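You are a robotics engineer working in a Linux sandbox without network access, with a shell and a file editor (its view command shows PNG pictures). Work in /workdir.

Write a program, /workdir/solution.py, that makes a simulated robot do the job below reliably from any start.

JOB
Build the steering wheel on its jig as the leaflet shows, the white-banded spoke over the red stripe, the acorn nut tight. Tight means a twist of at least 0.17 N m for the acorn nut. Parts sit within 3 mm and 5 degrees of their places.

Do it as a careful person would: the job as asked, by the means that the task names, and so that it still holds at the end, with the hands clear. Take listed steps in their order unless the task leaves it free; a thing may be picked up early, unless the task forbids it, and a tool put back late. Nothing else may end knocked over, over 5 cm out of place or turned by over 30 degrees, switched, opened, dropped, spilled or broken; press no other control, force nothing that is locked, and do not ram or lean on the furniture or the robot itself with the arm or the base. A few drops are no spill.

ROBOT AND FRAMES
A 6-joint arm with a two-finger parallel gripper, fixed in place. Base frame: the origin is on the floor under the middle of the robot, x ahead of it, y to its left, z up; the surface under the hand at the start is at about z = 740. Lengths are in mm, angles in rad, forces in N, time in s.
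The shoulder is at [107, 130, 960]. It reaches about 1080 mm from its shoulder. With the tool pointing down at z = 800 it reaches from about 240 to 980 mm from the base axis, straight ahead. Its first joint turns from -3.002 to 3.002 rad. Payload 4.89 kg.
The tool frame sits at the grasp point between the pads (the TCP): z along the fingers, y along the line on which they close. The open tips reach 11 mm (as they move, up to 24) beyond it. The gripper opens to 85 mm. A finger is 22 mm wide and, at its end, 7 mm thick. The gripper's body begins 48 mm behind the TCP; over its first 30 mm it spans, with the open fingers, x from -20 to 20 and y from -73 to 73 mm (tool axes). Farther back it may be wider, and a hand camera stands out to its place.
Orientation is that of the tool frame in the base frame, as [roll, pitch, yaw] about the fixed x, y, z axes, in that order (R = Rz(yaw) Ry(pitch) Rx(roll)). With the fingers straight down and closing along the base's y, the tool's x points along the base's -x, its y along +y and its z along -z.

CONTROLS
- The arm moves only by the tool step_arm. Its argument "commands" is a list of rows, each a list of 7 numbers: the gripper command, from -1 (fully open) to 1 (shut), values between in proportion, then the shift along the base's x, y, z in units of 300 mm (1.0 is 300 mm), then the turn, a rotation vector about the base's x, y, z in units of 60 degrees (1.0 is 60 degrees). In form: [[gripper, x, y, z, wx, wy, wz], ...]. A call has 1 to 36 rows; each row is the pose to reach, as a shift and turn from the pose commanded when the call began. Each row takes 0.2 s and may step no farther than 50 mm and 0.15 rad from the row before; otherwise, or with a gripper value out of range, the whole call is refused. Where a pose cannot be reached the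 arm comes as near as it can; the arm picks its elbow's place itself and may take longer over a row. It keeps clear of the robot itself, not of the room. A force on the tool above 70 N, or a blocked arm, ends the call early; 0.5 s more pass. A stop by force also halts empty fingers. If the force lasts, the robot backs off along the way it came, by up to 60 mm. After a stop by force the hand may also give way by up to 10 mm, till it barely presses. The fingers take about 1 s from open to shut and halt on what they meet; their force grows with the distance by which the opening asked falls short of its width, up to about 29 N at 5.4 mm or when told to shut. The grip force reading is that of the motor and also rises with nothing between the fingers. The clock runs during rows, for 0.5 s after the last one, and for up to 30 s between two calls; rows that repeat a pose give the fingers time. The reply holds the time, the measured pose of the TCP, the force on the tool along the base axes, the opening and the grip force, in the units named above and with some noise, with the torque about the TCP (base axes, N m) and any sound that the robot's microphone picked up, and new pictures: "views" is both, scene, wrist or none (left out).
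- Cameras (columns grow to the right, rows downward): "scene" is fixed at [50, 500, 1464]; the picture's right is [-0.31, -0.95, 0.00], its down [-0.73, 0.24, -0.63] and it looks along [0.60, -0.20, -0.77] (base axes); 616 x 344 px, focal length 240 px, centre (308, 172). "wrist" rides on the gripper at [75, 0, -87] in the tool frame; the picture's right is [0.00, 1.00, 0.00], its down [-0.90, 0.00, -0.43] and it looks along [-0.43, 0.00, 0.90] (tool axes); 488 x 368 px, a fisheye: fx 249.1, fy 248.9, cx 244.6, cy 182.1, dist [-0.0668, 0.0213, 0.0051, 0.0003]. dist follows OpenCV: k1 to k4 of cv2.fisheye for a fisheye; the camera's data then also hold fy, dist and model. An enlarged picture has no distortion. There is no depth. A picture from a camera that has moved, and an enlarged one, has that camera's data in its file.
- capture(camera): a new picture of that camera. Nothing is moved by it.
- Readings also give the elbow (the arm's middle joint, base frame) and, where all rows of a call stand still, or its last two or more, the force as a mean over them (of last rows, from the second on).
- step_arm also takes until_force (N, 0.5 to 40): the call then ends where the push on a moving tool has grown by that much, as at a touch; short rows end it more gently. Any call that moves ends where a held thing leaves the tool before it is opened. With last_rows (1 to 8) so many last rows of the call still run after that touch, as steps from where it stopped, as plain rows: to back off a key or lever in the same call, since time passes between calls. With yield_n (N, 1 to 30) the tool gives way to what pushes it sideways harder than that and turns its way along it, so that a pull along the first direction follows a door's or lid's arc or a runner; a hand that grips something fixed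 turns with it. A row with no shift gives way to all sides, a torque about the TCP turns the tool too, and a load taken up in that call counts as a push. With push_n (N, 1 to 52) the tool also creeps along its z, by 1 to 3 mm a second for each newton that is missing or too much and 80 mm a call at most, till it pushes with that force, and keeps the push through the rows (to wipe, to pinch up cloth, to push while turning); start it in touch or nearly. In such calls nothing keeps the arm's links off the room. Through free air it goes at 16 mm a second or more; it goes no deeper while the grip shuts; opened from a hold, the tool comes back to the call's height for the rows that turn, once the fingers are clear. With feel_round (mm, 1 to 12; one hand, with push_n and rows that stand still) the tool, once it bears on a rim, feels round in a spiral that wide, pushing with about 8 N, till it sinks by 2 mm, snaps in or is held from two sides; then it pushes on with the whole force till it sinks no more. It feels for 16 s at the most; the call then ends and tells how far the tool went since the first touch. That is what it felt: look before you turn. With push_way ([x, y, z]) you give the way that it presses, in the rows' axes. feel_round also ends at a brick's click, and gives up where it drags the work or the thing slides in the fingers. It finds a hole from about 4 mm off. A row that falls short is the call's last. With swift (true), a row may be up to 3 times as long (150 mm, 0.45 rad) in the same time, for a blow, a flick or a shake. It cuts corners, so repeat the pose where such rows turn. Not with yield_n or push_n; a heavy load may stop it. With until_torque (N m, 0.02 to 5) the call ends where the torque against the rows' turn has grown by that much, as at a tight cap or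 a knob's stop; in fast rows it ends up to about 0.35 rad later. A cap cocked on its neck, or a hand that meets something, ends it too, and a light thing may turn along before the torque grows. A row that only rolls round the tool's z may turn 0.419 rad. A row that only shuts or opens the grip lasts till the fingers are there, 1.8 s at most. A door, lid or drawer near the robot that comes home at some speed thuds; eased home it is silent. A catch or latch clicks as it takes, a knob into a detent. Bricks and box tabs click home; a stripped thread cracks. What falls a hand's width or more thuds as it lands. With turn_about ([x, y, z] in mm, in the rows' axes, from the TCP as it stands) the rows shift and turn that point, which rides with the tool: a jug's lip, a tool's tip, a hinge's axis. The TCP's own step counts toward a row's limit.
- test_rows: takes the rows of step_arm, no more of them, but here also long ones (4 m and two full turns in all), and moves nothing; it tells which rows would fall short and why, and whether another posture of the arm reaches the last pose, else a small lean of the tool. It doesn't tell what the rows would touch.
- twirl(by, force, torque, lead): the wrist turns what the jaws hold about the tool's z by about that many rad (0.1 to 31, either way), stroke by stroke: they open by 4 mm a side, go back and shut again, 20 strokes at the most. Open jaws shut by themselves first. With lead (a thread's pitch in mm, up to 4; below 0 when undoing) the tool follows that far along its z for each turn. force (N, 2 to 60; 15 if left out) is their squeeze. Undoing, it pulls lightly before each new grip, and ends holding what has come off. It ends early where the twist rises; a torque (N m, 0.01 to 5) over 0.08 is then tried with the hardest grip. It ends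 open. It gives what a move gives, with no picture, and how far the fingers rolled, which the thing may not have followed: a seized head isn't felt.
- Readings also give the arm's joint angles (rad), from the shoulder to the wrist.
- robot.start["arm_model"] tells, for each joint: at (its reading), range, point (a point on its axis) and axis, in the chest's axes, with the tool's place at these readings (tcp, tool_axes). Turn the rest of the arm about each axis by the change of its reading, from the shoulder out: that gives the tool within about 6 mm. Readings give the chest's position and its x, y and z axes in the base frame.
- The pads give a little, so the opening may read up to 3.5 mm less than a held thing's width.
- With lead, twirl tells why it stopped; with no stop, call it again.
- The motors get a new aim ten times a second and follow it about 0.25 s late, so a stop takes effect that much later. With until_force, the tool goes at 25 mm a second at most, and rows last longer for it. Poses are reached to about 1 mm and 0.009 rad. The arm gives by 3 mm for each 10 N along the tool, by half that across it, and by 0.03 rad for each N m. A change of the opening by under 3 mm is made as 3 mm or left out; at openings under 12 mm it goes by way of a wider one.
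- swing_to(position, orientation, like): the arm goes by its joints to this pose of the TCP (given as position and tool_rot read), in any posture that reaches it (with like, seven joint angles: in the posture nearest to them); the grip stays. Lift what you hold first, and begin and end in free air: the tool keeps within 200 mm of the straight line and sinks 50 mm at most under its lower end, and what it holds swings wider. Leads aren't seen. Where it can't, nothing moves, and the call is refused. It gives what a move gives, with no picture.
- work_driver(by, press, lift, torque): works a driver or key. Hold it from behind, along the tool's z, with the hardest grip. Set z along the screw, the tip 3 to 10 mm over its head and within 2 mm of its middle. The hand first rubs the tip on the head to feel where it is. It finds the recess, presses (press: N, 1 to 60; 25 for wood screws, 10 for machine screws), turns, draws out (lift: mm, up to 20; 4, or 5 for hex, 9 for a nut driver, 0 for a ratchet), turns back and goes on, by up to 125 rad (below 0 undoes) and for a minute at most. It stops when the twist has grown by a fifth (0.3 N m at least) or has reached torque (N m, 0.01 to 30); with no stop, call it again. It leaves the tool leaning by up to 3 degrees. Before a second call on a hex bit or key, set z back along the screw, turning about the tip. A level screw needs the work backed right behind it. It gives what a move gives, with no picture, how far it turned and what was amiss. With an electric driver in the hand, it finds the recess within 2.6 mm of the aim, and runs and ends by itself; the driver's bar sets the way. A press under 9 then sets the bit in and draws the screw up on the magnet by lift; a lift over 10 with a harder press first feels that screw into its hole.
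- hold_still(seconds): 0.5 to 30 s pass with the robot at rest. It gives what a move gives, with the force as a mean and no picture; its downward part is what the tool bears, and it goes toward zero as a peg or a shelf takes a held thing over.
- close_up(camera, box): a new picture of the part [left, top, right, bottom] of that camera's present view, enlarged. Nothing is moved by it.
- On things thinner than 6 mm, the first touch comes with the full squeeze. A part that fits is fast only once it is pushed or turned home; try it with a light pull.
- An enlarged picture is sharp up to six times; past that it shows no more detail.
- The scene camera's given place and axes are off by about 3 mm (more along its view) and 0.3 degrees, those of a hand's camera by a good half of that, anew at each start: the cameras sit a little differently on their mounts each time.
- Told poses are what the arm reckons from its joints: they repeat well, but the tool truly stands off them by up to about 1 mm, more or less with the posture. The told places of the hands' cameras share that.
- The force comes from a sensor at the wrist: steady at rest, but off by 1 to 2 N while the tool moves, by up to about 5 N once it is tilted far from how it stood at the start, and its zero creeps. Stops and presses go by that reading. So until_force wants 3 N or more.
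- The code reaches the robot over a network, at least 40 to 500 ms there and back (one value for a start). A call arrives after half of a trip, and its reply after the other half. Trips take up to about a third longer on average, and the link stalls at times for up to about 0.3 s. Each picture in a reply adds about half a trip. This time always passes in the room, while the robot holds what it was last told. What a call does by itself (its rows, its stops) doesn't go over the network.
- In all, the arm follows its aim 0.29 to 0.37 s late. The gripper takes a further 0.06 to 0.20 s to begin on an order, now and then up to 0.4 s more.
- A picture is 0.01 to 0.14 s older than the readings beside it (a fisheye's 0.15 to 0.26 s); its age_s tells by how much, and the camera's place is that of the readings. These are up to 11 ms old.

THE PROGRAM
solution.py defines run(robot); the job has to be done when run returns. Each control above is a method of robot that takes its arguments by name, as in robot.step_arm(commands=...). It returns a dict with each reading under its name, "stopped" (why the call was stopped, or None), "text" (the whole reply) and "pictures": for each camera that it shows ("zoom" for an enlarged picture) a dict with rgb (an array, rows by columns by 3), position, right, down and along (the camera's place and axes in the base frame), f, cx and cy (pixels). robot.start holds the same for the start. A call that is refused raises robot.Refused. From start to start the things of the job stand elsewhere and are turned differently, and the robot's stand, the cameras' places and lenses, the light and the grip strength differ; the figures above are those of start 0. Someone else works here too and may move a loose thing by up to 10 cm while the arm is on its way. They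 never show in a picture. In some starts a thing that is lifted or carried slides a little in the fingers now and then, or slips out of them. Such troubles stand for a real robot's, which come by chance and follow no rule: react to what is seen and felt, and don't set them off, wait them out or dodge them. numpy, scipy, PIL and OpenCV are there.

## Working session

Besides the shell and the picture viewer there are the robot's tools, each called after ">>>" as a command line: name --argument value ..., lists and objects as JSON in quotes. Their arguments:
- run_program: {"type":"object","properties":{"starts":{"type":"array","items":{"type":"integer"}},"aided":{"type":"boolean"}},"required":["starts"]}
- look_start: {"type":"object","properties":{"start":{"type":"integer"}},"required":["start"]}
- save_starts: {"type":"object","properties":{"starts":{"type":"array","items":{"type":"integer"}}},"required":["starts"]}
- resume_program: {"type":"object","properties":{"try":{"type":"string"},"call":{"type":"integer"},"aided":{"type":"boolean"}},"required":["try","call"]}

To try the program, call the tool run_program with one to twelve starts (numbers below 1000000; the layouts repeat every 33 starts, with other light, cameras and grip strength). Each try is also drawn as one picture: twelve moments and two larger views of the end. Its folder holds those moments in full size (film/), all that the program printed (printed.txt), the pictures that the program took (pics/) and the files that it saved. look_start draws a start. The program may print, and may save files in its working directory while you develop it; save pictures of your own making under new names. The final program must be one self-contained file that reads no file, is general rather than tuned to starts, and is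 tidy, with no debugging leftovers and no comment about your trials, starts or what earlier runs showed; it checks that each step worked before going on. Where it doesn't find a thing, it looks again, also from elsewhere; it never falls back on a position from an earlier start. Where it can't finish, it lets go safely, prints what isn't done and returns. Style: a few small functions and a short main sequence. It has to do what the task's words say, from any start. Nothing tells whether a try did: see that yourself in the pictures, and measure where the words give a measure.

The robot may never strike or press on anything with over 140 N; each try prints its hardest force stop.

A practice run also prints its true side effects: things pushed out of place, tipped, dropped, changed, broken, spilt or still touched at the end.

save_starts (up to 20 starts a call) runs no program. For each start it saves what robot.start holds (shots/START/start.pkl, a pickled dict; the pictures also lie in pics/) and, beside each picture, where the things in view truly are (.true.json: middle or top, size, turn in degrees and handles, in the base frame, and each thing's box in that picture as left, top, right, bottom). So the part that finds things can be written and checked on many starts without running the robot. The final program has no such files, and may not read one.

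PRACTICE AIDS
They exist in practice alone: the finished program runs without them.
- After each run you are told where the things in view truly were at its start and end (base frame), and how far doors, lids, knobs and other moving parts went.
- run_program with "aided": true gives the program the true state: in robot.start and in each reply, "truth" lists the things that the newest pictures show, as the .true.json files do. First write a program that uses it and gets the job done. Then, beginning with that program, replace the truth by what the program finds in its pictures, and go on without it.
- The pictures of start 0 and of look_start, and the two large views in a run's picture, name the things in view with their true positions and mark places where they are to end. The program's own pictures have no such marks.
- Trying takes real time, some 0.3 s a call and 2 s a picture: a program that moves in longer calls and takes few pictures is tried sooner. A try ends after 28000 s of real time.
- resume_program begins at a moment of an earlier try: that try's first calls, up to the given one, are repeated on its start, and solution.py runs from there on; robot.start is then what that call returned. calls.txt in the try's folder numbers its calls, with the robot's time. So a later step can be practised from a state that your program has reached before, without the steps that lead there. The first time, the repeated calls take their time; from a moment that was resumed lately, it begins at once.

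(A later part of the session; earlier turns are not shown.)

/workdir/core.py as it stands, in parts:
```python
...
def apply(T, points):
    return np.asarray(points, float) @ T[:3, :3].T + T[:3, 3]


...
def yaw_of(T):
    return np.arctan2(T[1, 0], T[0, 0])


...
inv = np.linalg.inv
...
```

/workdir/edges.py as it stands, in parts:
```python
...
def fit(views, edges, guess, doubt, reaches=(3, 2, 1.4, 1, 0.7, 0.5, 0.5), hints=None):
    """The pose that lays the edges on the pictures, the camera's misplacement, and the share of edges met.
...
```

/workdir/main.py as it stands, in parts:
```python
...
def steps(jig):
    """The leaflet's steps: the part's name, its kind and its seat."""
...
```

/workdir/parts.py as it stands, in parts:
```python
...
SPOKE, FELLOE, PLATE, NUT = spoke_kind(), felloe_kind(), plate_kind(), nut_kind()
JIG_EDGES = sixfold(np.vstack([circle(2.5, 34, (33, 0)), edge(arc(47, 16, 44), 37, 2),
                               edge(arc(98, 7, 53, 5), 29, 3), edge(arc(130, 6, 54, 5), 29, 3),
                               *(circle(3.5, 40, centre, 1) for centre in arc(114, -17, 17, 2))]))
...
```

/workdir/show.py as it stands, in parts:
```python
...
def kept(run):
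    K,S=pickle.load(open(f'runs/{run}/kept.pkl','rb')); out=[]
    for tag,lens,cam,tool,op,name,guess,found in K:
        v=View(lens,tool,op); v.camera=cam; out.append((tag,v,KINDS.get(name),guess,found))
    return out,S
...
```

```bash
cd /workdir && cat edges.py parts.py
```

```text
# ---------------------------------------------------------------- edge models and their fit

def arc(radius, first, last, count=25, centre=(0.0, 0.0)):
    angles = np.radians(np.linspace(first, last, count))
    return centre + radius * np.column_stack([np.cos(angles), np.sin(angles)])


def box(x0, x1, half):
    return np.array([[x0, -half], [x1, -half], [x1, half], [x0, half], [x0, -half]], float)


def edge(path, z, spacing=1.5, foot=False):
    """Rows of point, tangent and the way from which the edge shows, along an anticlockwise path."""
    path = np.asarray(path, float)
    run = np.r_[0, np.cumsum(np.linalg.norm(np.diff(path, axis=0), axis=1))]
    count = max(2, int(run[-1] / spacing))
    along = (np.arange(count) + 0.5) * run[-1] / count

    def at(s):
        return np.column_stack([np.interp(s, run, path[:, 0]), np.interp(s, run, path[:, 1]), np.full(count, z)])

    tangent = at(along + 0.2) - at(along - 0.2)
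    tangent /= np.linalg.norm(tangent, axis=1)[:, None]
    facing = np.cross(tangent, [0, 0, 1]) if foot else np.tile([0, 0, 1.0], (count, 1))
    return np.hstack([at(along), tangent, facing])


def circle(radius, z, centre=(0.0, 0.0), spacing=0.7, foot=False):
    return edge(arc(radius, 0, 360, 73, centre), z, spacing, foot)


def sixfold(edges):
    return np.vstack([(edges.reshape(-1, 3) @ pose(yaw=k * np.pi / 3)[:3, :3].T).reshape(-1, 9) for k in range(6)])


def nearest_edges(view, pixels, normals, reach):
    """How far along its normal each pixel lies from a colour edge, and that edge's strength."""
    steps = np.arange(-np.ceil(reach.max()) - 1, np.ceil(reach.max()) + 1.1, 0.5)
    across = pixels[:, None] + steps[:, None] * normals[:, None]
    tangents = (normals[:, ::-1] * [1, -1])[:, None]
    profile = sum(view.sample(across + shift * tangents) for shift in (-1.2, 0, 1.2)) / 3
    slope = np.linalg.norm(profile[:, 2:] - profile[:, :-2], axis=-1)
    before, here, after, steps = slope[:, :-2], slope[:, 1:-1], slope[:, 2:], steps[2:-2]
    nearness = np.maximum(0, 1 - (steps / (reach[:, None] + 0.5)) ** 2)
    worth = np.sqrt(here) * nearness * (here >= before) * (here >= after)
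    best = np.arange(len(pixels)), worth.argmax(1)
    bend = np.maximum(2 * here[best] - before[best] - after[best], 1e-6)
    offset = steps[best[1]] + np.clip(0.25 * (after[best] - before[best]) / bend, -0.3, 0.3)
    return offset, here[best] * (worth[best] > 0)


def match(view, edges, T, mount, reach):
    """Pairs the model's visible edge points with edges in the picture; misfits are in mm."""
    points = apply(T, edges[:, :3])
    sight = view.camera[:3, 3] - points
    distance = np.linalg.norm(sight, axis=1)
    seen = view.shows(points) & ((edges[:, 6:] @ T[:3, :3].T * sight).sum(1) > 0.1 * distance)
    if seen.sum() < 10:
        return None
    pixels = view.pixels(points[seen], mount)
    tangents = view.pixels(apply(T, edges[seen, :3] + 0.1 * edges[seen, 3:6]), mount) - pixels
    normals = tangents[:, ::-1] * [1, -1] / np.linalg.norm(tangents, axis=1)[:, None]
    size = np.linalg.norm(view.pixels(points[seen] + view.camera[:3, 0], mount) - pixels, axis=1)
    offset, strength = nearest_edges(view, pixels, normals, np.maximum(reach * size, 1.2))
    found = pixels + offset[:, None] * normals

    def misfit(T, mount):
        return ((view.pixels(apply(T, edges[seen, :3]), mount) - found) * normals).sum(1) / size

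    return misfit, ramp(strength, 0.015, 0.07), 1 / size


def fit(views, edges, guess, doubt, reaches=(3, 2, 1.4, 1, 0.7, 0.5, 0.5), hints=None):
    """The pose that lays the edges on the pictures, the camera's misplacement, and the share of edges met.

    doubt holds how far each of the pose's six numbers may be off, then those of the camera, if it is to be fitted.
    hints give a pose for each view at which the first pairing is made.
    """
    doubt = np.array(doubt, float)
    change = np.zeros(len(doubt))

    def unpack(values):
        return guess @ nudge(values[:6]), nudge(values[6:]) if len(values) > 6 else np.eye(4)

    share = 0.0
    for reach in reaches:
        pairs = [match(view, edges, *((hints[k], np.eye(4)) if hints else unpack(change)), reach)
                 for k, view in enumerate(views)]
        pairs, hints = [pair for pair in pairs if pair], None
        if not pairs:
            return guess, np.eye(4), 0.0
        trust, grain = (np.concatenate([pair[k] for pair in pairs]) for k in (1, 2))

        def misfits(values):
            T, mount = unpack(values)
            return np.concatenate([pair[0](T, mount) for pair in pairs])

        error = misfits(change)
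        slopes = np.column_stack([(misfits(change + step) - error) * 1e3 for step in np.diag(doubt) / 1e3])
        scale = np.maximum(0.35 * reach, 0.4 * grain)
        step = np.zeros(len(doubt))
        for _ in range(4):
            weight = trust / (1 + ((error + slopes @ step) / scale) ** 2) / (3 * scale) ** 2
            step = -np.linalg.solve(slopes.T * weight @ slopes + np.eye(len(doubt)),
                                    slopes.T * weight @ error + change / doubt)
        change += step * doubt
        share = np.mean(trust * (np.abs(error + slopes @ step) < np.maximum(0.35, 0.8 * grain)))
    return *unpack(change), share


def search(view, edges, guess, *spans):
    """The best of many poses round the guess; spans list the values to try for each of the six numbers."""
    blurred = cv2.GaussianBlur(view.log, (0, 0), 0.8)
    slopes = [cv2.Sobel(blurred, cv2.CV_32F, *order, scale=1 / 8) for order in ((1, 0), (0, 1))]
    edges = edges[::max(1, len(edges) // 300)]
    changes = np.stack(np.meshgrid(*spans), -1).reshape(-1, 6)
    poses = np.array([guess @ nudge(change) for change in changes])
    turned = edges.reshape(-1, 3, 3) @ poses[:, None, :3, :3].swapaxes(-1, -2)
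    points = turned[:, :, 0] + poses[:, None, :3, 3]
    seen = view.shows(points) & ((turned[:, :, 2] * (view.camera[:3, 3] - points)).sum(-1) > 0)
    pixels = view.pixels(points)
    tangents = view.pixels(points + 0.1 * turned[:, :, 1]) - pixels
    tangents /= np.linalg.norm(tangents, axis=-1, keepdims=True) + 1e-9
    across, down = (cv2.remap(slope, pixels.astype(np.float32), None, cv2.INTER_LINEAR) for slope in slopes)
    strength = np.linalg.norm(across * tangents[..., 1:] - down * tangents[..., :1], axis=-1)
    scores = (np.tanh(strength / 0.08) * seen).sum(1) / np.maximum(seen.sum(1), 0.4 * len(edges))
    return poses[scores.argmax()], scores.max()


def span(half, step):
    return np.arange(-half, half + 1e-9, step)


# ---------------------------------------------------------------- the parts (z = 0 is the underside)

class Kind:
    """outline and edges give its shape; spots are where and how the tool can stand on it, the best first.

    The jaws close to width, on faces that end at top, with their tips at floor; key is the hole to be lined up.
    """

    def __init__(self, name, outline, height, edges, spots, width, top, floor, key=(0, 0, 0)):
        self.name, self.height, self.edges, self.spots = name, height, np.vstack(edges), spots
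        self.width, self.top, self.floor, self.key = width, top, floor, key
        self.outline = edge(np.vstack([outline, outline[:1]]), 0, 3)[:, :3]


class Part:
    def __init__(self, kind, T):
        self.kind, self.pose, self.king, self.hold = kind, T, False, None

    def outline(self):
        return apply(self.pose, self.kind.outline)


def spoke_kind():
    side = np.array([[-87.5, 9], [-53, 9], [-51, 7], [-42, 5.5], [-33, 8], [-18, 5.7], [-13, 7], [-11.5, 9], [30, 9],
                     [32, 7], [42, 5.7], [60, 7.6], [72, 8.3], [82.5, 6.8], [87.5, 2.6]])
    edges = [edge(box(-87.4, -53, 8.85), 18), edge(box(-11.4, 30.2, 8.85), 18), circle(3.3, 18, (-72, 0), 0.8),
             edge([[-53, 9], [-87.5, 9], [-87.5, -9], [-53, -9]], 0, 3, True),
             edge([[30, 9], [-11.5, 9]], 0, 3, True), edge([[-11.5, -9], [30, -9]], 0, 3, True),
             edge(np.vstack([[[68, 8.1]], side[-3:], side[:-4:-1] * [1, -1], [[68, -8.1]]]), 9, 2)]
    spots = [pose(x, 0, 0, yaw) for x in (9, 0, 19) for yaw in (np.pi, 0)]
    return Kind('spoke', np.vstack([side * [1, -1], side[::-1]]), 18, edges, spots, 18, 18, 1.5, (-72, 0, 0))


def felloe_kind():
    def bow(radius, first, last):
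        return arc(radius, first, last, 25, (-114, 0))

    outline = np.vstack([bow(130, -29.75, 29.75), bow(98, 29.75, -29.75)])
    foot = np.vstack([bow(130, 5, 29.75), bow(98, 29.75, 6.5)])
    edges = [edge(np.vstack([outline, outline[:1]]), 18, 3), edge(foot, 0, 5, True), edge(foot[::-1] * [1, -1], 0, 5, True),
             edge(bow(121, -29, 29), 18, 2), edge(bow(125, -29, 29), 18, 2)]
    edges += [circle(4.1, 18, centre, 0.5) for centre in arc(114, -17, 17, 2, (-114, 0))]
    spots = [pose(-114) @ pose(yaw=np.radians(angle)) @ pose(114, 0, 0, yaw)
             for angle in (0, 8, -8, 16, -16, 23, -23) for yaw in (np.pi / 2, -np.pi / 2)]
    return Kind('felloe', outline, 18, edges, spots, 32, 18, 1.5)


def plate_kind():
    edges = [circle(47, 4, spacing=3), circle(18, 14.5, spacing=1.5), circle(6.5, 15, spacing=0.5)]
    spots = [pose(yaw=angle) for angle in np.radians(np.arange(0, 360, 15))]
    return Kind('hub plate', arc(47, 0, 350, 36), 15, edges, spots, 36, 15, 5.2)


def nut_kind():
    corners = arc(12 / np.cos(np.pi / 6), 30, 390, 7)
    shoulder = edge(corners, 14, 0.8, True)
    shoulder[:, 8] = 0.6
    spots = [pose(yaw=angle) for angle in np.radians(np.arange(30, 390, 60))]
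    return Kind('acorn nut', corners[:-1], 26, [shoulder, edge(corners, 0, 0.8, True)], spots, 24, 14, 1.5)


SPOKE, FELLOE, PLATE, NUT = spoke_kind(), felloe_kind(), plate_kind(), nut_kind()
JIG_EDGES = sixfold(np.vstack([circle(2.5, 34, (33, 0)), edge(arc(47, 16, 44), 37, 2),
                               edge(arc(98, 7, 53, 5), 29, 3), edge(arc(130, 6, 54, 5), 29, 3),
                               *(circle(3.5, 40, centre, 1) for centre in arc(114, -17, 17, 2))]))


# ---------------------------------------------------------------- finding parts

CELL = 2.0
MAP_SIZE = (450.0, 780.0)
BENCH_FRONT = -226.0


def cells(jig, points):
    """Column and row of points on the bench's map, which has the jig in its middle and x along the stripe."""
    return (apply(inv(jig), points)[..., :2] + MAP_SIZE) / CELL


def tint(view, jig, points):
    """How much redder and how much yellower than the bare bench the view shows the points."""
    bench = grid(jig, 200, 640, 10, 0).reshape(-1, 3)
    bench = bench[view.shows(bench) & (np.linalg.norm(bench - jig[:3, 3], axis=1) > 160)]
    bench = bench[np.argsort(np.linalg.norm(bench - view.camera[:3, 3], axis=1))[:1200]]
    bare = np.median(-np.diff(view.sample(view.pixels(bench[None]))), (0, 1)) if len(bench) else 0
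    return -np.diff(view.sample(view.pixels(points))) - bare


def chart(views, jig):
    """The views' tints laid on the bench's map, and how steeply the best of them looks down on each cell."""
    points = grid(jig, *MAP_SIZE, CELL, 15)
    total, weight, steepest = np.zeros((*points.shape[:2], 2)), np.full(points.shape[:2], 1e-9), 0
    for view in views:
        sight = view.camera[:3, 3] - points
        steep = sight[..., 2] / np.linalg.norm(sight, axis=-1)
        steep *= (steep > 0.55) & view.shows(points)
        total += tint(view, jig, points) * steep[..., None] ** 10
        weight += steep ** 10
        steepest = np.maximum(steepest, steep)
    return (total / weight[..., None]).astype(np.float32), steepest


def disc(radius):
    return cv2.getStructuringElement(cv2.MORPH_ELLIPSE, (2 * int(radius / CELL) + 1,) * 2)


def fill(image, corners, value):
    return cv2.fillPoly(image, [np.round(corners * 8).astype(np.int32)], value, shift=3)


def shapes(kind, marks, open_cells):
    """Places where the kind's outline stands out in the marks: (score, column, row, yaw), the best first."""
    half = int((np.linalg.norm(kind.outline, axis=1).max() + 12) / CELL)
    best, turns = np.zeros_like(marks), np.zeros_like(marks)
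    for yaw in np.radians(np.arange(0, {SPOKE: 180, FELLOE: 360}.get(kind, 1), 4)):
        inside = fill(np.zeros((2 * half + 1,) * 2, np.uint8), apply(pose(yaw=yaw), kind.outline)[:, :2] / CELL + half, 1)
        around = cv2.dilate(inside, disc(10)) - cv2.dilate(inside, disc(4))
        score = cv2.filter2D(marks, -1, inside / inside.sum() - 0.8 * around / around.sum(), borderType=cv2.BORDER_CONSTANT)
        turns[score > best] = yaw
        best = np.maximum(best, score)
    rows, columns = np.nonzero((best == cv2.dilate(best, disc(14))) & (best > 0.5) & open_cells)
    return [(best[r, c], c, r, turns[r, c]) for r, c in zip(rows, columns)]


def detect(tints, open_cells, jig):
    """The parts that lie in the open cells of the map."""
    if not open_cells.any():
        return []
    left, top, width, height = cv2.boundingRect(open_cells.astype(np.uint8))
    window = np.s_[top:top + height, left:left + width]
    red, yellow = np.moveaxis(tints[window], -1, 0)
    brass = ramp(yellow, 0.3, 0.45) * open_cells[window]
    wood = ramp(np.hypot(1.4 * np.maximum(red, 0), yellow), 0.05, 0.12) * open_cells[window]
    found = [(score + bonus, kind, column, row, yaw)
             for kind, marks, bonus in ((PLATE, brass, 1), (FELLOE, wood, 0), (SPOKE, wood, 0), (NUT, brass, 0.2))
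             for score, column, row, yaw in shapes(kind, marks.astype(np.float32), open_cells[window])]
    parts, taken = [], ~open_cells
    for score, kind, column, row, yaw in sorted(found, key=lambda item: -item[0]):
        part = Part(kind, jig @ pose(*(np.array([left + column, top + row]) * CELL - MAP_SIZE), 0, yaw))
        area = fill(np.zeros(taken.shape, np.uint8), cells(jig, part.outline()), 1) > 0
        if taken[area].mean() < 0.2:
            parts.append(part)
            taken = taken | area
    return parts


def refine(view, jig, part):
    """Sets the lying part's exact pose from the view; gives the share of its edges that were met."""
    kind = part.kind
    turns = {SPOKE: np.r_[span(0.06, 0.03), span(0.06, 0.03) + np.pi], FELLOE: span(0.08, 0.04),
             NUT: span(0.5, 0.1), PLATE: 0}[kind]
    tries = [search(view, kind.edges, part.pose, span(7.5 if kind is SPOKE else 4.5, 1.5), span(4.5, 1.5), 0, 0, 0, turn)[0]
             for turn in np.split(np.atleast_1d(turns), 2 if kind is SPOKE else 1)]
    fits = [fit([view], kind.edges, T, [3, 3, 0.3, 0.001, 0.001, 0.1], (2, 1.4, 1, 0.7, 0.5)) for T in tries]
    T, _, share = max(fits, key=lambda result: result[2])
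    part.pose = flat(T)
    if kind is SPOKE:
        part.king = np.median(tint(view, jig, grid(part.pose @ pose(54), 6, 4, 1, 14))[..., 0]) < 0.08
    return share
```

```bash
cd /workdir && cat bench.py dev.py build.py rep.py show.py; ls runs | tail -20
```

```text
# ---------------------------------------------------------------- the work place

MAP = grid(pose(), *MAP_SIZE, CELL, 0)
RADIUS = np.hypot(MAP[..., 0], MAP[..., 1])


def find_jig(arm):
    """Looks for the jig, then measures it, and the hand camera's misplacement, from three sides."""
    guess = spot_jig(View(arm.robot.start['pictures']['scene']))
    elsewhere = list(FIRST_AXIS[:2] + arc(550, -60, 100, 5))
    for place in elsewhere if guess is None else [guess] + elsewhere:
        arm.move(over(place, TABLE + 300, facing_robot(place), 10))
        views = [arm.look()]
        middle = spot_jig(views[0])
        way = None if middle is None else stripe_way(views[0], middle)
        if way is None:
            continue
        jig = pose(*middle, TABLE, way)
        arm.move(over(middle, TABLE + 300, facing_robot(middle), 10))
        for turn in (-2.1, 0, 2.1):
            arm.move(over(middle, TABLE + 160, facing_robot(middle) + turn, 45))
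            views.append(arm.look())
        hints = [fit([view], JIG_EDGES, search(view, JIG_EDGES, jig, span(9, 1.5), span(9, 1.5), span(3, 3), 0, 0,
                                               span(0.04, 0.02))[0], [3, 3, 3, 0.005, 0.005, 0.03])[0] for view in views]
        jig, mount, share = fit(views, JIG_EDGES, flat(hints[1]),
                                [5, 5, 0.05, 0.002, 0.002, 0.05, 1.5, 1.5, 2.5, 0.004, 0.004, 0.004],
                                (2, 2, 1.4, 1, 0.7, 0.5, 0.5), hints)
        if share > 0.5:
            arm.mount = mount
            return flat(jig)
    raise Trouble('the jig was not found')


def leaflet_heights(tints):
    """The leaflet on the map: a slope that rises from its white front edge."""
    white = ramp(-tints[..., 1], 0.03, 0.1).astype(np.float32)
    found = []
    for yaw in span(0.4, 0.02):
        x, y, _ = np.moveaxis(grid(pose(yaw=-yaw), 110, 220, CELL, 0), -1, 0)
        behind, before = ((np.abs(x - middle) < 8) & (np.abs(y) < 210) for middle in (8, -12))
        score = cv2.filter2D(white, -1, behind / behind.sum() - before / before.sum(), borderType=cv2.BORDER_CONSTANT)
        score[MAP[..., 0] < 170] = 0
        found.append((score.max(), pose(*MAP.reshape(-1, 3)[score.argmax()], yaw)))
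    score, frame = max(found, key=lambda item: item[0])
    x, y, _ = np.moveaxis(apply(inv(frame), MAP), -1, 0)
    return np.clip(2.6 * (x + 6), 0, 270) * (np.abs(y) < 225) * (score > 0.25)


def hand(opening):
    """Points on the outside of the hand, in the tool's frame."""
    tip, half = tip_length(opening), opening / 2
    slices = [(11, 11, half, half + 7.5, tip, 3), (11, 11, half, half + 9, tip - 8, 4),
              (12, 12, half, half + 14, tip - 20, 6), (20, 20, half, half + 28, tip - 40, 10),
              (20, 20, 0, 73, -48, 12), (74, 94, 0, 45, -76, 12), (74, 94, 0, 45, -120, 20), (50, 50, 0, 50, -180, 25)]
    points = np.array([(x, y, z) for back, front, inner, outer, z, step in slices
                       for x in np.linspace(-back, front, 2 + int((back + front) / step))
                       for y in np.linspace(inner, outer, 2 + int((outer - inner) / step))])
    return np.vstack([points, points * [1, -1, 1]])


class Bench:
    """What stands where: the jig, the leaflet, the loose parts and those built in."""

    def __init__(self, arm):
        self.arm = arm
        self.jig = find_jig(arm)
        self.loose, self.built = [], []
        self.leaflet = 0.0
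        arm.move(at_height(arm.tool, TABLE + 290))
        self.survey()

    def survey(self, shift=0.0):
        """Looks over the whole bench."""
        views = []
        for y in (540, 305, 70, -165, -400):
            self.travel(over(apply(self.jig, [0, y + shift, 0]), TABLE + 290, yaw_of(self.jig) + np.pi / 2, 75))
            views.append(self.arm.look())
        self.leaflet = leaflet_heights(chart(views, self.jig)[0])
        self.update(views)

    def look_round(self, point):
        """Looks over the bench near the point, from two sides."""
        views = []
        for turn in (-1.2, 1.2):
            self.travel(over(point, TABLE + 220, facing_robot(point) + turn))
            views.append(self.arm.look())
        self.update(views)

    def update(self, views, target=None):
        """Finds anew the loose parts that the views show well, and the target."""
        tints, steep = chart(views, self.jig)
        bare = (self.heights([]) == 0) & (MAP[..., 0] > BENCH_FRONT)

        def is_there(part):
            view = min(views, key=lambda view: np.linalg.norm((view.camera - part.pose)[:2, 3])
                       + 1000 * (1 - view.shows(part.outline()).mean()))
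            return refine(view, self.jig, part) > 0.42

        shown = [part for part in self.loose if part is target or (steep[self.area(part)] > 0.68).mean() > 0.9]
        self.loose = [part for part in self.loose if part not in shown]
        found = detect(tints, bare & (steep > 0) & (self.heights(self.loose) == 0), self.jig)
        for part in found + shown:
            if (self.heights(self.loose)[self.area(part)] > 0).mean() < 0.3 and is_there(part):
                self.loose.append(part)

    def area(self, part):
        return fill(np.zeros(RADIUS.shape, np.uint8), cells(self.jig, part.outline()), 1) > 0

    def heights(self, parts):
        """The map of how high things stand: the jig, the leaflet, what is built and the given parts."""
        top = np.select([RADIUS < 8, RADIUS < 47, np.abs(RADIUS - 114) < 16, RADIUS < 150], [64, 38, 29, 12])
        top = np.maximum(top, self.leaflet).astype(np.float32)
        for part in sorted(self.built + parts, key=lambda part: part.pose[2, 3]):
            area = self.area(part)
            top[area] = np.maximum(top[area], part.pose[2, 3] - TABLE + part.kind.height)
        return top

    def obstacles(self, without, margin):
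        return cv2.dilate(self.heights([part for part in self.loose if part is not without]), disc(margin))

    def gap(self, top, points):
        """The least height of the points over the map."""
        column, row = np.clip(np.round(cells(self.jig, points)).astype(int), 0, np.subtract(top.shape[::-1], 1)).T
        return (points[:, 2] - TABLE - top[row, column]).min()

    def travel(self, goal, load=None):
        """Goes up, across and down to the goal, no higher than the hand and its load need to."""
        arm, top = self.arm, np.maximum(self.obstacles(load, 12), 20)
        points = hand(arm.opening)
        if load:
            points = np.vstack([points, apply(inv(load.hold), load.kind.outline - [0, 0, 8])])
        for height in np.arange(min(arm.tool[2, 3], goal[2, 3]), TABLE + 340, 8):
            start, end = (at_height(T, max(T[2, 3], height)) for T in (arm.tool, goal))
            if all(self.gap(top, apply(T, points)) > 10 for T in [start] + line(start, end, 10)):
                break
        if arm.move(start, end, goal):
            raise Trouble(f'the arm was stopped on its way: {arm.reply["stopped"]}')


import pickle
KEPT = []
def note(*a):
    with open('dev.txt', 'a') as f: print(*a, file=f)
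def keep(tag, view, name, guess, found):
    KEPT.append((tag, view.lens, view.camera, view.tool, view.opening, name, guess, found))
def local(bench, T):
    L = inv(bench.jig) @ T
    return '(%.0f %.0f %.0fd)' % (L[0, 3], L[1, 3], np.degrees(yaw_of(L)))
STATES = {}
def checkpoint(bench, name):
    f = lambda ps: [(p.kind.name, p.pose, p.king, p.hold) for p in ps]
    STATES[name] = dict(jig=bench.jig, mount=bench.arm.mount, eyes=bench.arm.eyes, loose=f(bench.loose), built=f(bench.built), time=bench.arm.reply['time'], leaflet=bench.leaflet.astype(np.float16) if not STATES else None)
def dump():
    pickle.dump((KEPT, STATES), open('kept.pkl', 'wb'))
import sys
final = 'final' in sys.argv
s = ''.join(open(f).read() for f in ('core.py', 'edges.py', 'parts.py', 'bench.py', 'main.py'))
if final:
    s = ''.join(l for l in s.splitlines(True) if not l.rstrip().endswith('#D'))
else:
    s += open('dev.py').read()
    for extra in sys.argv[1:]: s += open(extra).read()
open('solution.py', 'w').write(s)
compile(s, 'solution.py', 'exec')
import sys,glob,re
for d in sorted(glob.glob(f'runs/{sys.argv[1]}_*'),key=lambda d:int(d.split('start')[1])):
    try: L=open(d+'/dev.txt').read().split('\n')
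    except: print(d,'no log'); continue
    print('==',d[5:],L[0]); step=''; last=''
    for l in L[1:]:
        if l and l[0]!=' ': step=l
        if re.search('MOVED|WORKED|HIGH|ROUGH|LOST|SURVEY|TROUBLE|DONE|STRAY|TURN',l) and l!=last: print('  ',step.rsplit(' ',1)[0] if l[0]==' ' else '','|',l.strip()[:150])
        last=l
import sys
exec(open('solution.py').read())
KINDS={k.name:k for k in (SPOKE,FELLOE,PLATE,NUT)}
def kept(run):
    K,S=pickle.load(open(f'runs/{run}/kept.pkl','rb')); out=[]
    for tag,lens,cam,tool,op,name,guess,found in K:
        v=View(lens,tool,op); v.camera=cam; out.append((tag,v,KINDS.get(name),guess,found))
    return out,S
def draw(view,edges,T,k=2,im=None,col=(0,255,0)):
    if im is None: im=cv2.resize(view.rgb[:,:,::-1],None,fx=k,fy=k,interpolation=cv2.INTER_CUBIC)
    P=apply(T,edges[:,:3]); s=view.camera[:3,3]-P
    seen=view.shows(P)&((edges[:,6:]@T[:3,:3].T*s).sum(1)>0.1*np.linalg.norm(s,axis=1))
    for u in (view.pixels(P[seen])+0.5)*k-0.5: cv2.circle(im,(int(u[0]*16),int(u[1]*16)),10,col,-1,cv2.LINE_AA,4)
    return im
if __name__=='__main__':
    K,S=kept(sys.argv[1]); ims=[]
    if len(sys.argv)==2: print([(i,k[0],k[2].name[:2]) for i,k in enumerate(K)]); sys.exit()
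    jig=list(S.values())[0]['jig']; k=1.5 if len(sys.argv)<=6 else 1
    for i in map(int,sys.argv[2:]):
        tag,v,kind,g,f=K[i]; im=draw(v,kind.edges,f,k); draw(v,JIG_EDGES,jig,k,im,(255,128,0)); cv2.putText(im,f'{i} {tag}',(5,15),0,.5,(0,255,255)); ims.append(im)
    n=2 if k>1 else 3
    while len(ims)%n and len(ims)>1: ims.append(ims[0]*0)
    cv2.imwrite('m.png',np.vstack([np.hstack(ims[i:i+n]) for i in range(0,len(ims),n)]))
005_start4
005_start5
005_start7
005_start8
006_start0
007_start3
008_start3
009_start3
009_start5
010_start3
011_start3
012_start3
013_start3
014_start3
015_start3
016_start3
017_start1
017_start13
017_start14
017_start7
```

```bash
cd /workdir && cat runs/017_start13/dev.txt | cut -c1-140 | head -120; ls runs/017_start13; ls start0 start0/pics
```

```text
jig [617.  332.9] [-0.1 -0.4 -1.4] 14
king spoke 38.5
 approach spoke (-61 341 92d) direct [ 9. -0. 26.] 36
 approach spoke (-60 341 93d) direct [ 9. -0. 26.] 36
  gripped 17.8 [0.7, 0.1, 0.1]
  in hand [-0.1 -0.8 -0. ] [-0. -0. -5.] 0.74 0.77 0.64 
  in hand [ 0.2 -0.   0. ] [-0. -0. -2.] 0.81 0.82 0.80 
  down [0.  0.  9.5] True
  in hand [-0.1  0.   0. ] [-0.  0. -1.] 0.78 0.78 0.77 
  pressed 0.6 True 
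spoke 2 75.2
 approach spoke (34 253 83d) direct [ 9. -0. 26.] 36
 approach spoke (34 252 83d) direct [ 9. -0. 26.] 36
  gripped 17.8 [0.1, 0.2, 0.0]
  in hand [-0.3 -1.  -1.6] [-0.  0. -6.] 0.68 0.78 0.62 MOVED
  in hand [-0.1  0.1  0. ] [-0. -0. -2.] 0.80 0.76 0.78 
  down [-0.   0.3 12. ] True
  WORKED in [ 0.3  1.1 -2.4] [0.2, 2.3, 3.9] None
  in hand [-0.1 -0.2 -0.2] [ 0. 97.  1.] 0.48 0.44 0.74 MOVED
  in hand [ 0.  -0.1 -0. ] [-0.  0.  1.] 0.79 0.76 0.74 
  down [ 0.3 -0.2 16.8] True
  WORKED in [ 0.1  0.8 -6. ] [2.1, 1.9, 4.2] None
  in hand [-0.1 -0.  -0.5] [-0. 73. -2.] 0.44 0.48 0.79 MOVED
  in hand [-0.   0.1  0. ] [-0.  0. -1.] 0.82 0.78 0.82 
  down [-0.1  0.4 16.1] True
  WORKED in [-1.2  0.8 -4.3] [-0.8, 1.5, 3.8] None
  in hand [0.1 0.3 0.7] [ 0. 99.  4.] 0.41 0.51 0.77 MOVED
  TROUBLE the spoke does not go into its place | None (54 97 -121d) 59
  set down at (100 280 -84d)
 approach spoke (153 223 95d) direct [ 9. -0. 26.] 36
 approach spoke (152 223 95d) direct [ 9. -0. 26.] 36
  gripped 17.8 [0.1, 0.1, 0.5]
  in hand [-0.1 -0.6 -0.1] [-0.  0. -4.] 0.78 0.81 0.81 
  in hand [ 0.5 -0.2 -0. ] [-0.  0.  1.] 0.80 0.73 0.81 
  down [-0.2 -0.6  9. ] True
  in hand [-0.2 -0.1 -0. ] [0. 0. 2.] 0.75 0.75 0.76 
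  pressed 9.2 True HIGH
  WORKED in [ 1.   0.1 -5.7] [2.6, 1.5, 1.2] None
  pressed 0.5 True 
spoke 3 193.1
 approach spoke (101 279 -83d) direct [ 9. -0. 26.] 36
 approach spoke (100 279 -83d) direct [ 9. -0. 26.] 36
  gripped 17.8 [0.3, -0.2, -0.1]
  in hand [-0.4 -0.6 -1.2] [-0. -1. -2.] 0.75 0.86 0.82 MOVED
  in hand [0.1 0.1 0.1] [ 0. -0.  2.] 0.84 0.83 0.86 
  down [ 0.2 -0.2 10.5] True
  in hand [ 0.  -0.1  0. ] [-0. -0. -3.] 0.87 0.82 0.87 
  pressed 8.6 True HIGH
  WORKED in [ 0.2  0.  -8.9] [-0.7, -0.2, 4.7] None
  pressed 0.1 True 
spoke 4 247.8
 approach spoke (-181 163 -113d) direct [ 9. -0. 26.] 36
 approach spoke (-182 165 -113d) direct [ 9. -0. 26.] 36
  gripped 17.8 [0.2, -0.5, -0.2]
  in hand [-0.  -0.5 -0.9] [-0. -1.  0.] 0.69 0.78 0.78 MOVED
  in hand [0.1 0.  0. ] [0. 0. 0.] 0.82 0.82 0.82 
  down [-0.9  1.3 11.1] True
  WORKED in [-1.8 -0.3 -0.3] [-3.6, 0.2, 5.9] None
  in hand [ 0.1 -0.1  0. ] [-0.  0.  2.] 0.54 0.52 0.60 
  pressed 10.3 True HIGH
  WORKED in [ 0.1  0.1 -0.2] [-1.8, 0.6, 4.5] None
  pressed 9.0 True HIGH
  WORKED in [-0.1  0.1 -0.1] [-1.1, -0.4, 4.3] None
  pressed 9.0 True HIGH
  WORKED in [ 0.  -0.1 -0.1] [-1.3, -0.6, 4.5] None
  pressed 8.9 True HIGH
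  WORKED in [-0.2 -0.1 -0.1] [-2.2, 0.8, 4.7] None
  TROUBLE the spoke does not go home | None (-114 0 0d) 63
  set down at (-180 220 -94d)
 approach spoke (-180 220 -94d) direct [ 9. -0. 26.] 36
 approach spoke (-179 220 -93d) direct [ 9. -0. 26.] 36
  gripped 17.8 [-0.2, -0.2, -0.6]
  in hand [-0.1 -0.6 -0.1] [-0.  0. -7.] 0.77 0.78 0.80 
  in hand [-0.1 -0.1 -0. ] [ 0.  0. -1.] 0.77 0.78 0.78 
  down [ 0.  -0.5  9.3] True
  in hand [ 0.1  0.  -0. ] [0. 0. 2.] 0.75 0.77 0.71 
  pressed 9.2 True HIGH
  WORKED in [ 0.2  0.3 -0.2] [-1.7, -0.5, 3.9] None
  pressed 0.4 True 
spoke 5 423.1
 approach spoke (-19 343 92d) direct [ 9. -0. 26.] 36
 approach spoke (-17 342 92d) direct [ 9. -0. 26.] 36
  gripped 17.8 [-0.4, 0.0, -0.3]
  in hand [-0.3 -0.6 -1.2] [-0. -1. -2.] 0.71 0.85 0.83 MOVED
  in hand [-0.3 -0.4 11.2] [   0. -121.   -4.] 0.38 0.52 0.91 MOVED
  down [-0.1 -0.6  9.6] True
  in hand [ 0. -0.  0.] [-0.  0. -1.] 0.89 0.90 0.88 
  pressed 0.1 True 
spoke 6 466.1
 approach felloe (106 -148 123d) ROUGH [ 0. -0. 25.] 39
 approach felloe (106 -149 123d) ROUGH [ 0. -0. 25.] 39
  gripped 32.5 [-0.2, 0.2, -0.8]
  in hand [ 0.2 -1.6 -0.1] [-0. -1.  7.] 0.81 0.87 0.57 
  set down at (140 -200 123d)
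 approach spoke (-125 375 106d) direct [ 9. -0. 26.] 36
 approach spoke (-124 374 106d) direct [ 9. -0. 26.] 36
  gripped 17.8 [-0.3, 0.6, -0.8]
  in hand [ 0.1 -0.3 -0. ] [-0. -0. -3.] 0.83 0.89 0.86 
  in hand [ 0.3 -0.1  3.8] [-0. -1. -3.] 0.53 0.73 0.74 MOVED
  down [-0.7 -0.3  3.9] True
  in hand [ 0.2 -0.1 -0. ] [ 0.  0. -0.] 0.75 0.75 0.66 
  pressed 0.2 True 
felloe 1 524.9
 approach felloe (-164 -109 8d) direct [-0.  0. 25.] 50
 approach felloe (-164 -107 9d) direct [-0.  0. 25.] 50
  gripped 32.5 [-0.3, 0.8, 0.0]
  in hand [ 0.2 -0.1 -0.1] [-0. -1. -9.] 0.86 0.87 0.88 
  in hand [-0. -0. -0.] [ 0. -0. -1.] 0.84 0.84 0.84 
  down [-0.3 -0.5  7.9] True
  in hand [ 0.1  0.2 -0. ] [ 0. -0. -1.] 0.84 0.84 0.84 
  pressed 0.5 True 
felloe 2 556.8
 approach felloe (140 -200 123d) direct [ 0.  0. 25.] 50
 approach felloe (141 -200 123d) direct [ 0.  0. 25.] 50
  gripped 32.5 [-0.5, 0.3, -0.1]
  in hand [ 0.3 -1.3 -0.1] [-0. -1.  3.] 0.84 0.83 0.74 
  TROUBLE the arm was stopped on its way: stopped in row 5: the held thing left the tool; the commanded pose is now the measured one | stopp
 approach felloe (124 -196 109d) direct [-0.  0. 25.] 44
 approach felloe (124 -196 109d) direct [-0.  0. 25.] 44
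  gripped 32.5 [-0.4, 0.7, -0.5]
calls.txt
dev.txt
film
film.png
kept.pkl
pics
printed.txt
solution.py
start0:
pics

start0/pics:
000_scene.json
000_scene.png
000_wrist.json
000_wrist.png
```

View /workdir/start0/pics/000_scene.png

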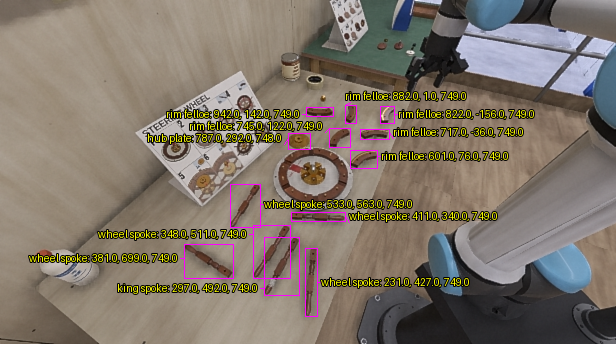

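```bash
cd /workdir && python show.py 017_start13; python show.py 017_start13 4 5 6 7; cat runs/017_start13/printed.txt | head -40
```

```text
[(0, 'hand', 'sp'), (1, 'hand', 'sp'), (2, 'hand', 'sp'), (3, 'hand', 'sp'), (4, 'hand', 'sp'), (5, 'hand', 'sp'), (6, 'hand', 'sp'), (7, 'hand', 'sp'), (8, 'hand', 'sp'), (9, 'hand', 'sp'), (10, 'hand', 'sp'), (11, 'hand', 'sp'), (12, 'hand', 'sp'), (13, 'hand', 'sp'), (14, 'hand', 'sp'), (15, 'hand', 'sp'), (16, 'hand', 'sp'), (17, 'hand', 'sp'), (18, 'hand', 'sp'), (19, 'hand', 'sp'), (20, 'hand', 'sp'), (21, 'hand', 'sp'), (22, 'hand', 'sp'), (23, 'hand', 'sp'), (24, 'hand', 'sp'), (25, 'hand', 'fe'), (26, 'hand', 'sp'), (27, 'hand', 'sp'), (28, 'hand', 'sp'), (29, 'hand', 'fe'), (30, 'hand', 'fe'), (31, 'hand', 'fe'), (32, 'hand', 'fe'), (33, 'hand', 'fe'), (34, 'hand', 'fe'), (35, 'hand', 'fe'), (36, 'hand', 'fe'), (37, 'hand', 'fe'), (38, 'hand', 'fe'), (39, 'hand', 'fe'), (40, 'hand', 'fe'), (41, 'hand', 'fe'), (42, 'hand', 'fe'), (43, 'hand', 'fe'), (44, 'hand', 'fe'), (45, 'hand', 'fe'), (46, 'hand', 'fe'), (47, 'hand', 'fe'), (48, 'hand', 'fe'), (49, 'hand', 'hu'), (50, 'hand', 'hu'), (51, 'hand', 'hu'), (52, 'hand', 'hu'), (53, 'hand', 'ac'), (54, 'hand', 'ac'), (55, 'hand', 'ac')]
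```

View /workdir/m.png

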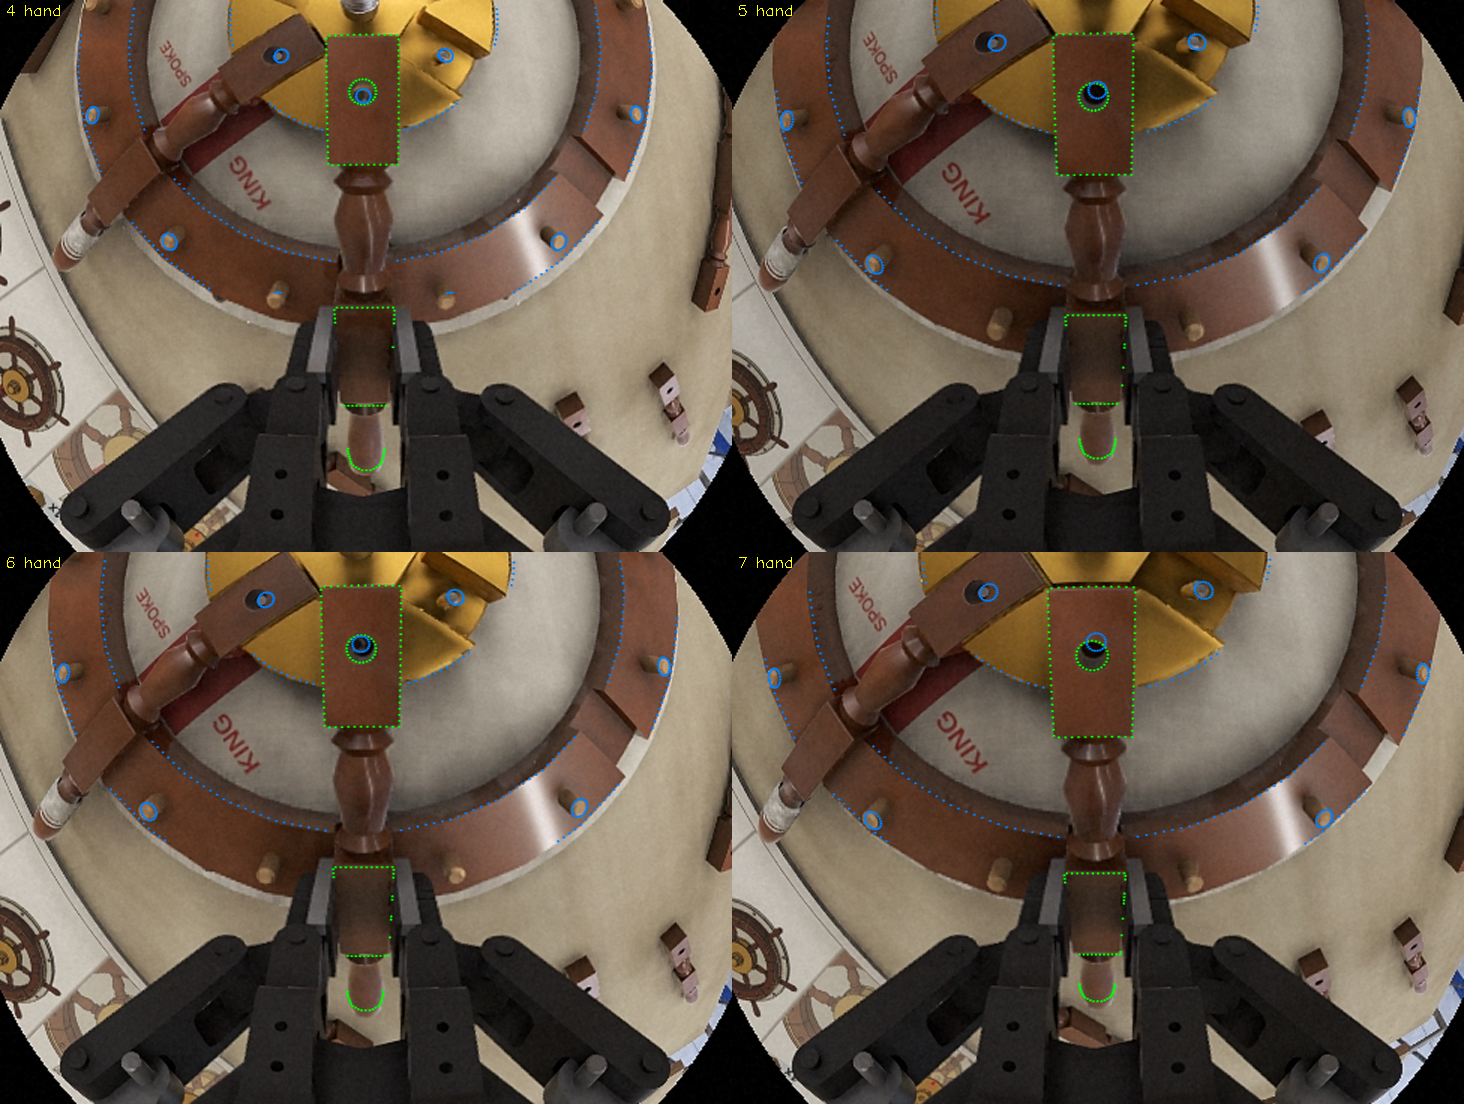

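```bash
cd /workdir && cat > t5.py <<'EOF'
import sys
from show import *
for run in sys.argv[1:]:
    K,S=kept(run); jig=list(S.values())[0]['jig']; print(run)
    seats=[s for _,_,s in steps(jig)]
    for i,(tag,v,kind,g,f) in enumerate(K):
        L=inv(jig)@f
        if np.hypot(*L[:2,3])>125 or kind not in (SPOKE,FELLOE): continue
        seat=min(seats[:6] if kind is SPOKE else seats[6:12],key=lambda s:np.linalg.norm((s-f)[:2,3]))
        e=np.hstack([apply(inv(seat)@jig,JIG_EDGES[:,:3]),*(JIG_EDGES[:,k:k+3]@(inv(seat)@jig)[:3,:3].T for k in (3,6))])
        T,_,sh=fit([v],e,seat,[1.5,1.5,1,0.003,0.003,0.005],(2,1.4,1,0.7,0.5,0.5))
        d=inv(seat)@T
        p=inv(T)@f
        print(i,kind.name[:2],'seat shift',d[:3,3].round(1),'key',(apply(d,kind.key)-kind.key).round(1),'yaw',round(1000*yaw_of(d)),'share %.2f'%sh,'| part in local',p[:3,3].round(1),(apply(p,kind.key)-kind.key).round(1))
EOF
python t5.py 017_start13
```

```text
017_start13
1 sp seat shift [-0.3 -0.8  0.7] key [-0.3 -0.8  0.7] yaw 0 share 0.85 | part in local [ 0.2  0.6 32. ] [ 0.2  0.3 31.9]
2 sp seat shift [-0.1 -0.8  0.6] key [-0.1 -0.8  0.6] yaw 0 share 0.80 | part in local [0.4 0.7 8.9] [0.4 0.3 8.9]
4 sp seat shift [ 0.1 -1.   0.6] key [ 0.1 -1.   0.6] yaw 0 share 0.94 | part in local [ 0.1  1.7 31.9] [ 0.1  1.2 32.5]
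5 sp seat shift [-0.  -1.   0.7] key [-0.  -1.   0.7] yaw 0 share 0.86 | part in local [0.6 0.3 9.9] [ 0.9  0.3 16.5]
6 sp seat shift [ 0.1 -1.   0.6] key [ 0.1 -1.   0.6] yaw -1 share 0.86 | part in local [ 0.1  1.3 15.9] [ 0.4  1.5 22.6]
7 sp seat shift [-0.3 -1.1  0.6] key [-0.3 -1.1  0.7] yaw 0 share 0.86 | part in local [ 0.7  0.2 11.1] [ 0.9  0.4 16.4]
8 sp seat shift [-0.3 -1.3  0.7] key [-0.3 -1.3  0.7] yaw 0 share 0.84 | part in local [ 0.4  1.4 16.2] [ 0.6  1.6 21.4]
9 sp seat shift [-0.2 -1.2  0.7] key [-0.2 -1.3  0.7] yaw 1 share 0.80 | part in local [ 1.   3.1 11.3] [ 1.4  3.7 18.8]
11 sp seat shift [ 0.1 -0.9  0.6] key [ 0.1 -0.8  0.6] yaw 0 share 0.93 | part in local [-0.3  1.  33.1] [-0.3  1.  33.1]
12 sp seat shift [ 0.  -1.   0.7] key [ 0.  -0.9  0.8] yaw 0 share 0.88 | part in local [-0.1  0.5  8.4] [-0.1  0.5  8.4]
14 sp seat shift [-0.3 -1.   0.5] key [-0.3 -1.   0.6] yaw 0 share 0.91 | part in local [-0.3  2.4 32.6] [-0.3  2.8 32.6]
15 sp seat shift [-0.1 -1.   0.6] key [-0.1 -1.   0.7] yaw 0 share 0.91 | part in local [0.5 1.1 9.7] [0.5 0.3 9.9]
17 sp seat shift [-0.7 -0.5  0. ] key [-0.7 -0.5  0. ] yaw 0 share 0.88 | part in local [ 0.2  1.3 32.1] [ 0.2  1.3 32.3]
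18 sp seat shift [-0.4 -1.1  0.6] key [-0.4 -1.1  0.6] yaw 0 share 0.89 | part in local [ 1.1  1.1 10.2] [ 1.1  1.  10.4]
20 sp seat shift [-0.2 -1.2  0.3] key [-0.2 -1.2  0.3] yaw 0 share 0.89 | part in local [ 0.4  2.  33. ] [ 0.4  2.  33.3]
21 sp seat shift [-0.3 -1.1  0.7] key [-0.3 -1.1  0.7] yaw 0 share 0.84 | part in local [0.4 0.5 8.7] [0.4 0.3 8.9]
23 sp seat shift [-0.1 -0.9  0.3] key [-0.1 -0.9  0.3] yaw 0 share 0.87 | part in local [ 1.2  0.8 22.3] [ 1.7  0.2 14.2]
24 sp seat shift [-0.2 -1.   0.4] key [-0.2 -1.   0.3] yaw -1 share 0.85 | part in local [-0.   0.2  9.2] [-0.   0.1  8.7]
27 sp seat shift [-0.4 -0.6  0.3] key [-0.4 -0.6  0.3] yaw 1 share 0.89 | part in local [-0.2  1.7 29.2] [-0.2  1.6 28.8]
28 sp seat shift [-0.2 -0.9  0.5] key [-0.2 -0.9  0.5] yaw 0 share 0.91 | part in local [-0.3  0.3  3.1] [-0.3  0.2  3.2]
30 fe seat shift [-0.7 -0.8 -0.1] key [-0.7 -0.8 -0.1] yaw 0 share 0.67 | part in local [ 1.3  0.7 33.5] [ 1.3  0.7 33.5]
31 fe seat shift [-0.3 -0.6 -0.1] key [-0.3 -0.6 -0.1] yaw -1 share 0.64 | part in local [0.2 0.3 7.7] [0.2 0.3 7.7]
34 fe seat shift [-0.5 -0.8 -0.4] key [-0.5 -0.8 -0.4] yaw 0 share 0.67 | part in local [ 1.2  1.3 33.7] [ 1.2  1.3 33.7]
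35 fe seat shift [-0.6 -0.6 -0.5] key [-0.6 -0.6 -0.5] yaw 0 share 0.66 | part in local [0.9 0.4 7.5] [0.9 0.4 7.5]
37 fe seat shift [-1.3 -0.4  0.4] key [-1.3 -0.4  0.4] yaw 0 share 0.66 | part in local [ 1.5  0.1 32.6] [ 1.5  0.1 32.6]
38 fe seat shift [-0.7 -0.7  0.1] key [-0.7 -0.7  0.1] yaw -2 share 0.64 | part in local [0.8 0.5 8.4] [0.8 0.5 8.4]
41 fe seat shift [-0.3 -0.7  0.6] key [-0.3 -0.7  0.6] yaw 1 share 0.35 | part in local [-0.2  0.4 28.6] [-0.2  0.4 28.6]
42 fe seat shift [-0.3 -0.8  0.5] key [-0.3 -0.8  0.5] yaw 0 share 0.43 | part in local [0.3 0.3 3. ] [0.3 0.3 3. ]
44 fe seat shift [-0.2 -0.4 -0.1] key [-0.2 -0.4 -0.1] yaw 1 share 0.51 | part in local [ 1.3  0.7 34.2] [ 1.3  0.7 34.2]
45 fe seat shift [-1.  -0.4 -0.5] key [-1.  -0.4 -0.5] yaw -1 share 0.61 | part in local [1.1 0.2 9.9] [1.1 0.2 9.9]
47 fe seat shift [ 0.5 -1.   0.6] key [ 0.5 -1.   0.6] yaw -1 share 0.43 | part in local [-0.2  0.9 29.2] [-0.2  0.9 29.2]
48 fe seat shift [ 0.  -0.2  0. ] key [ 0.  -0.2  0. ] yaw 1 share 0.40 | part in local [-0.8  0.2  3.4] [-0.8  0.2  3.4]
```

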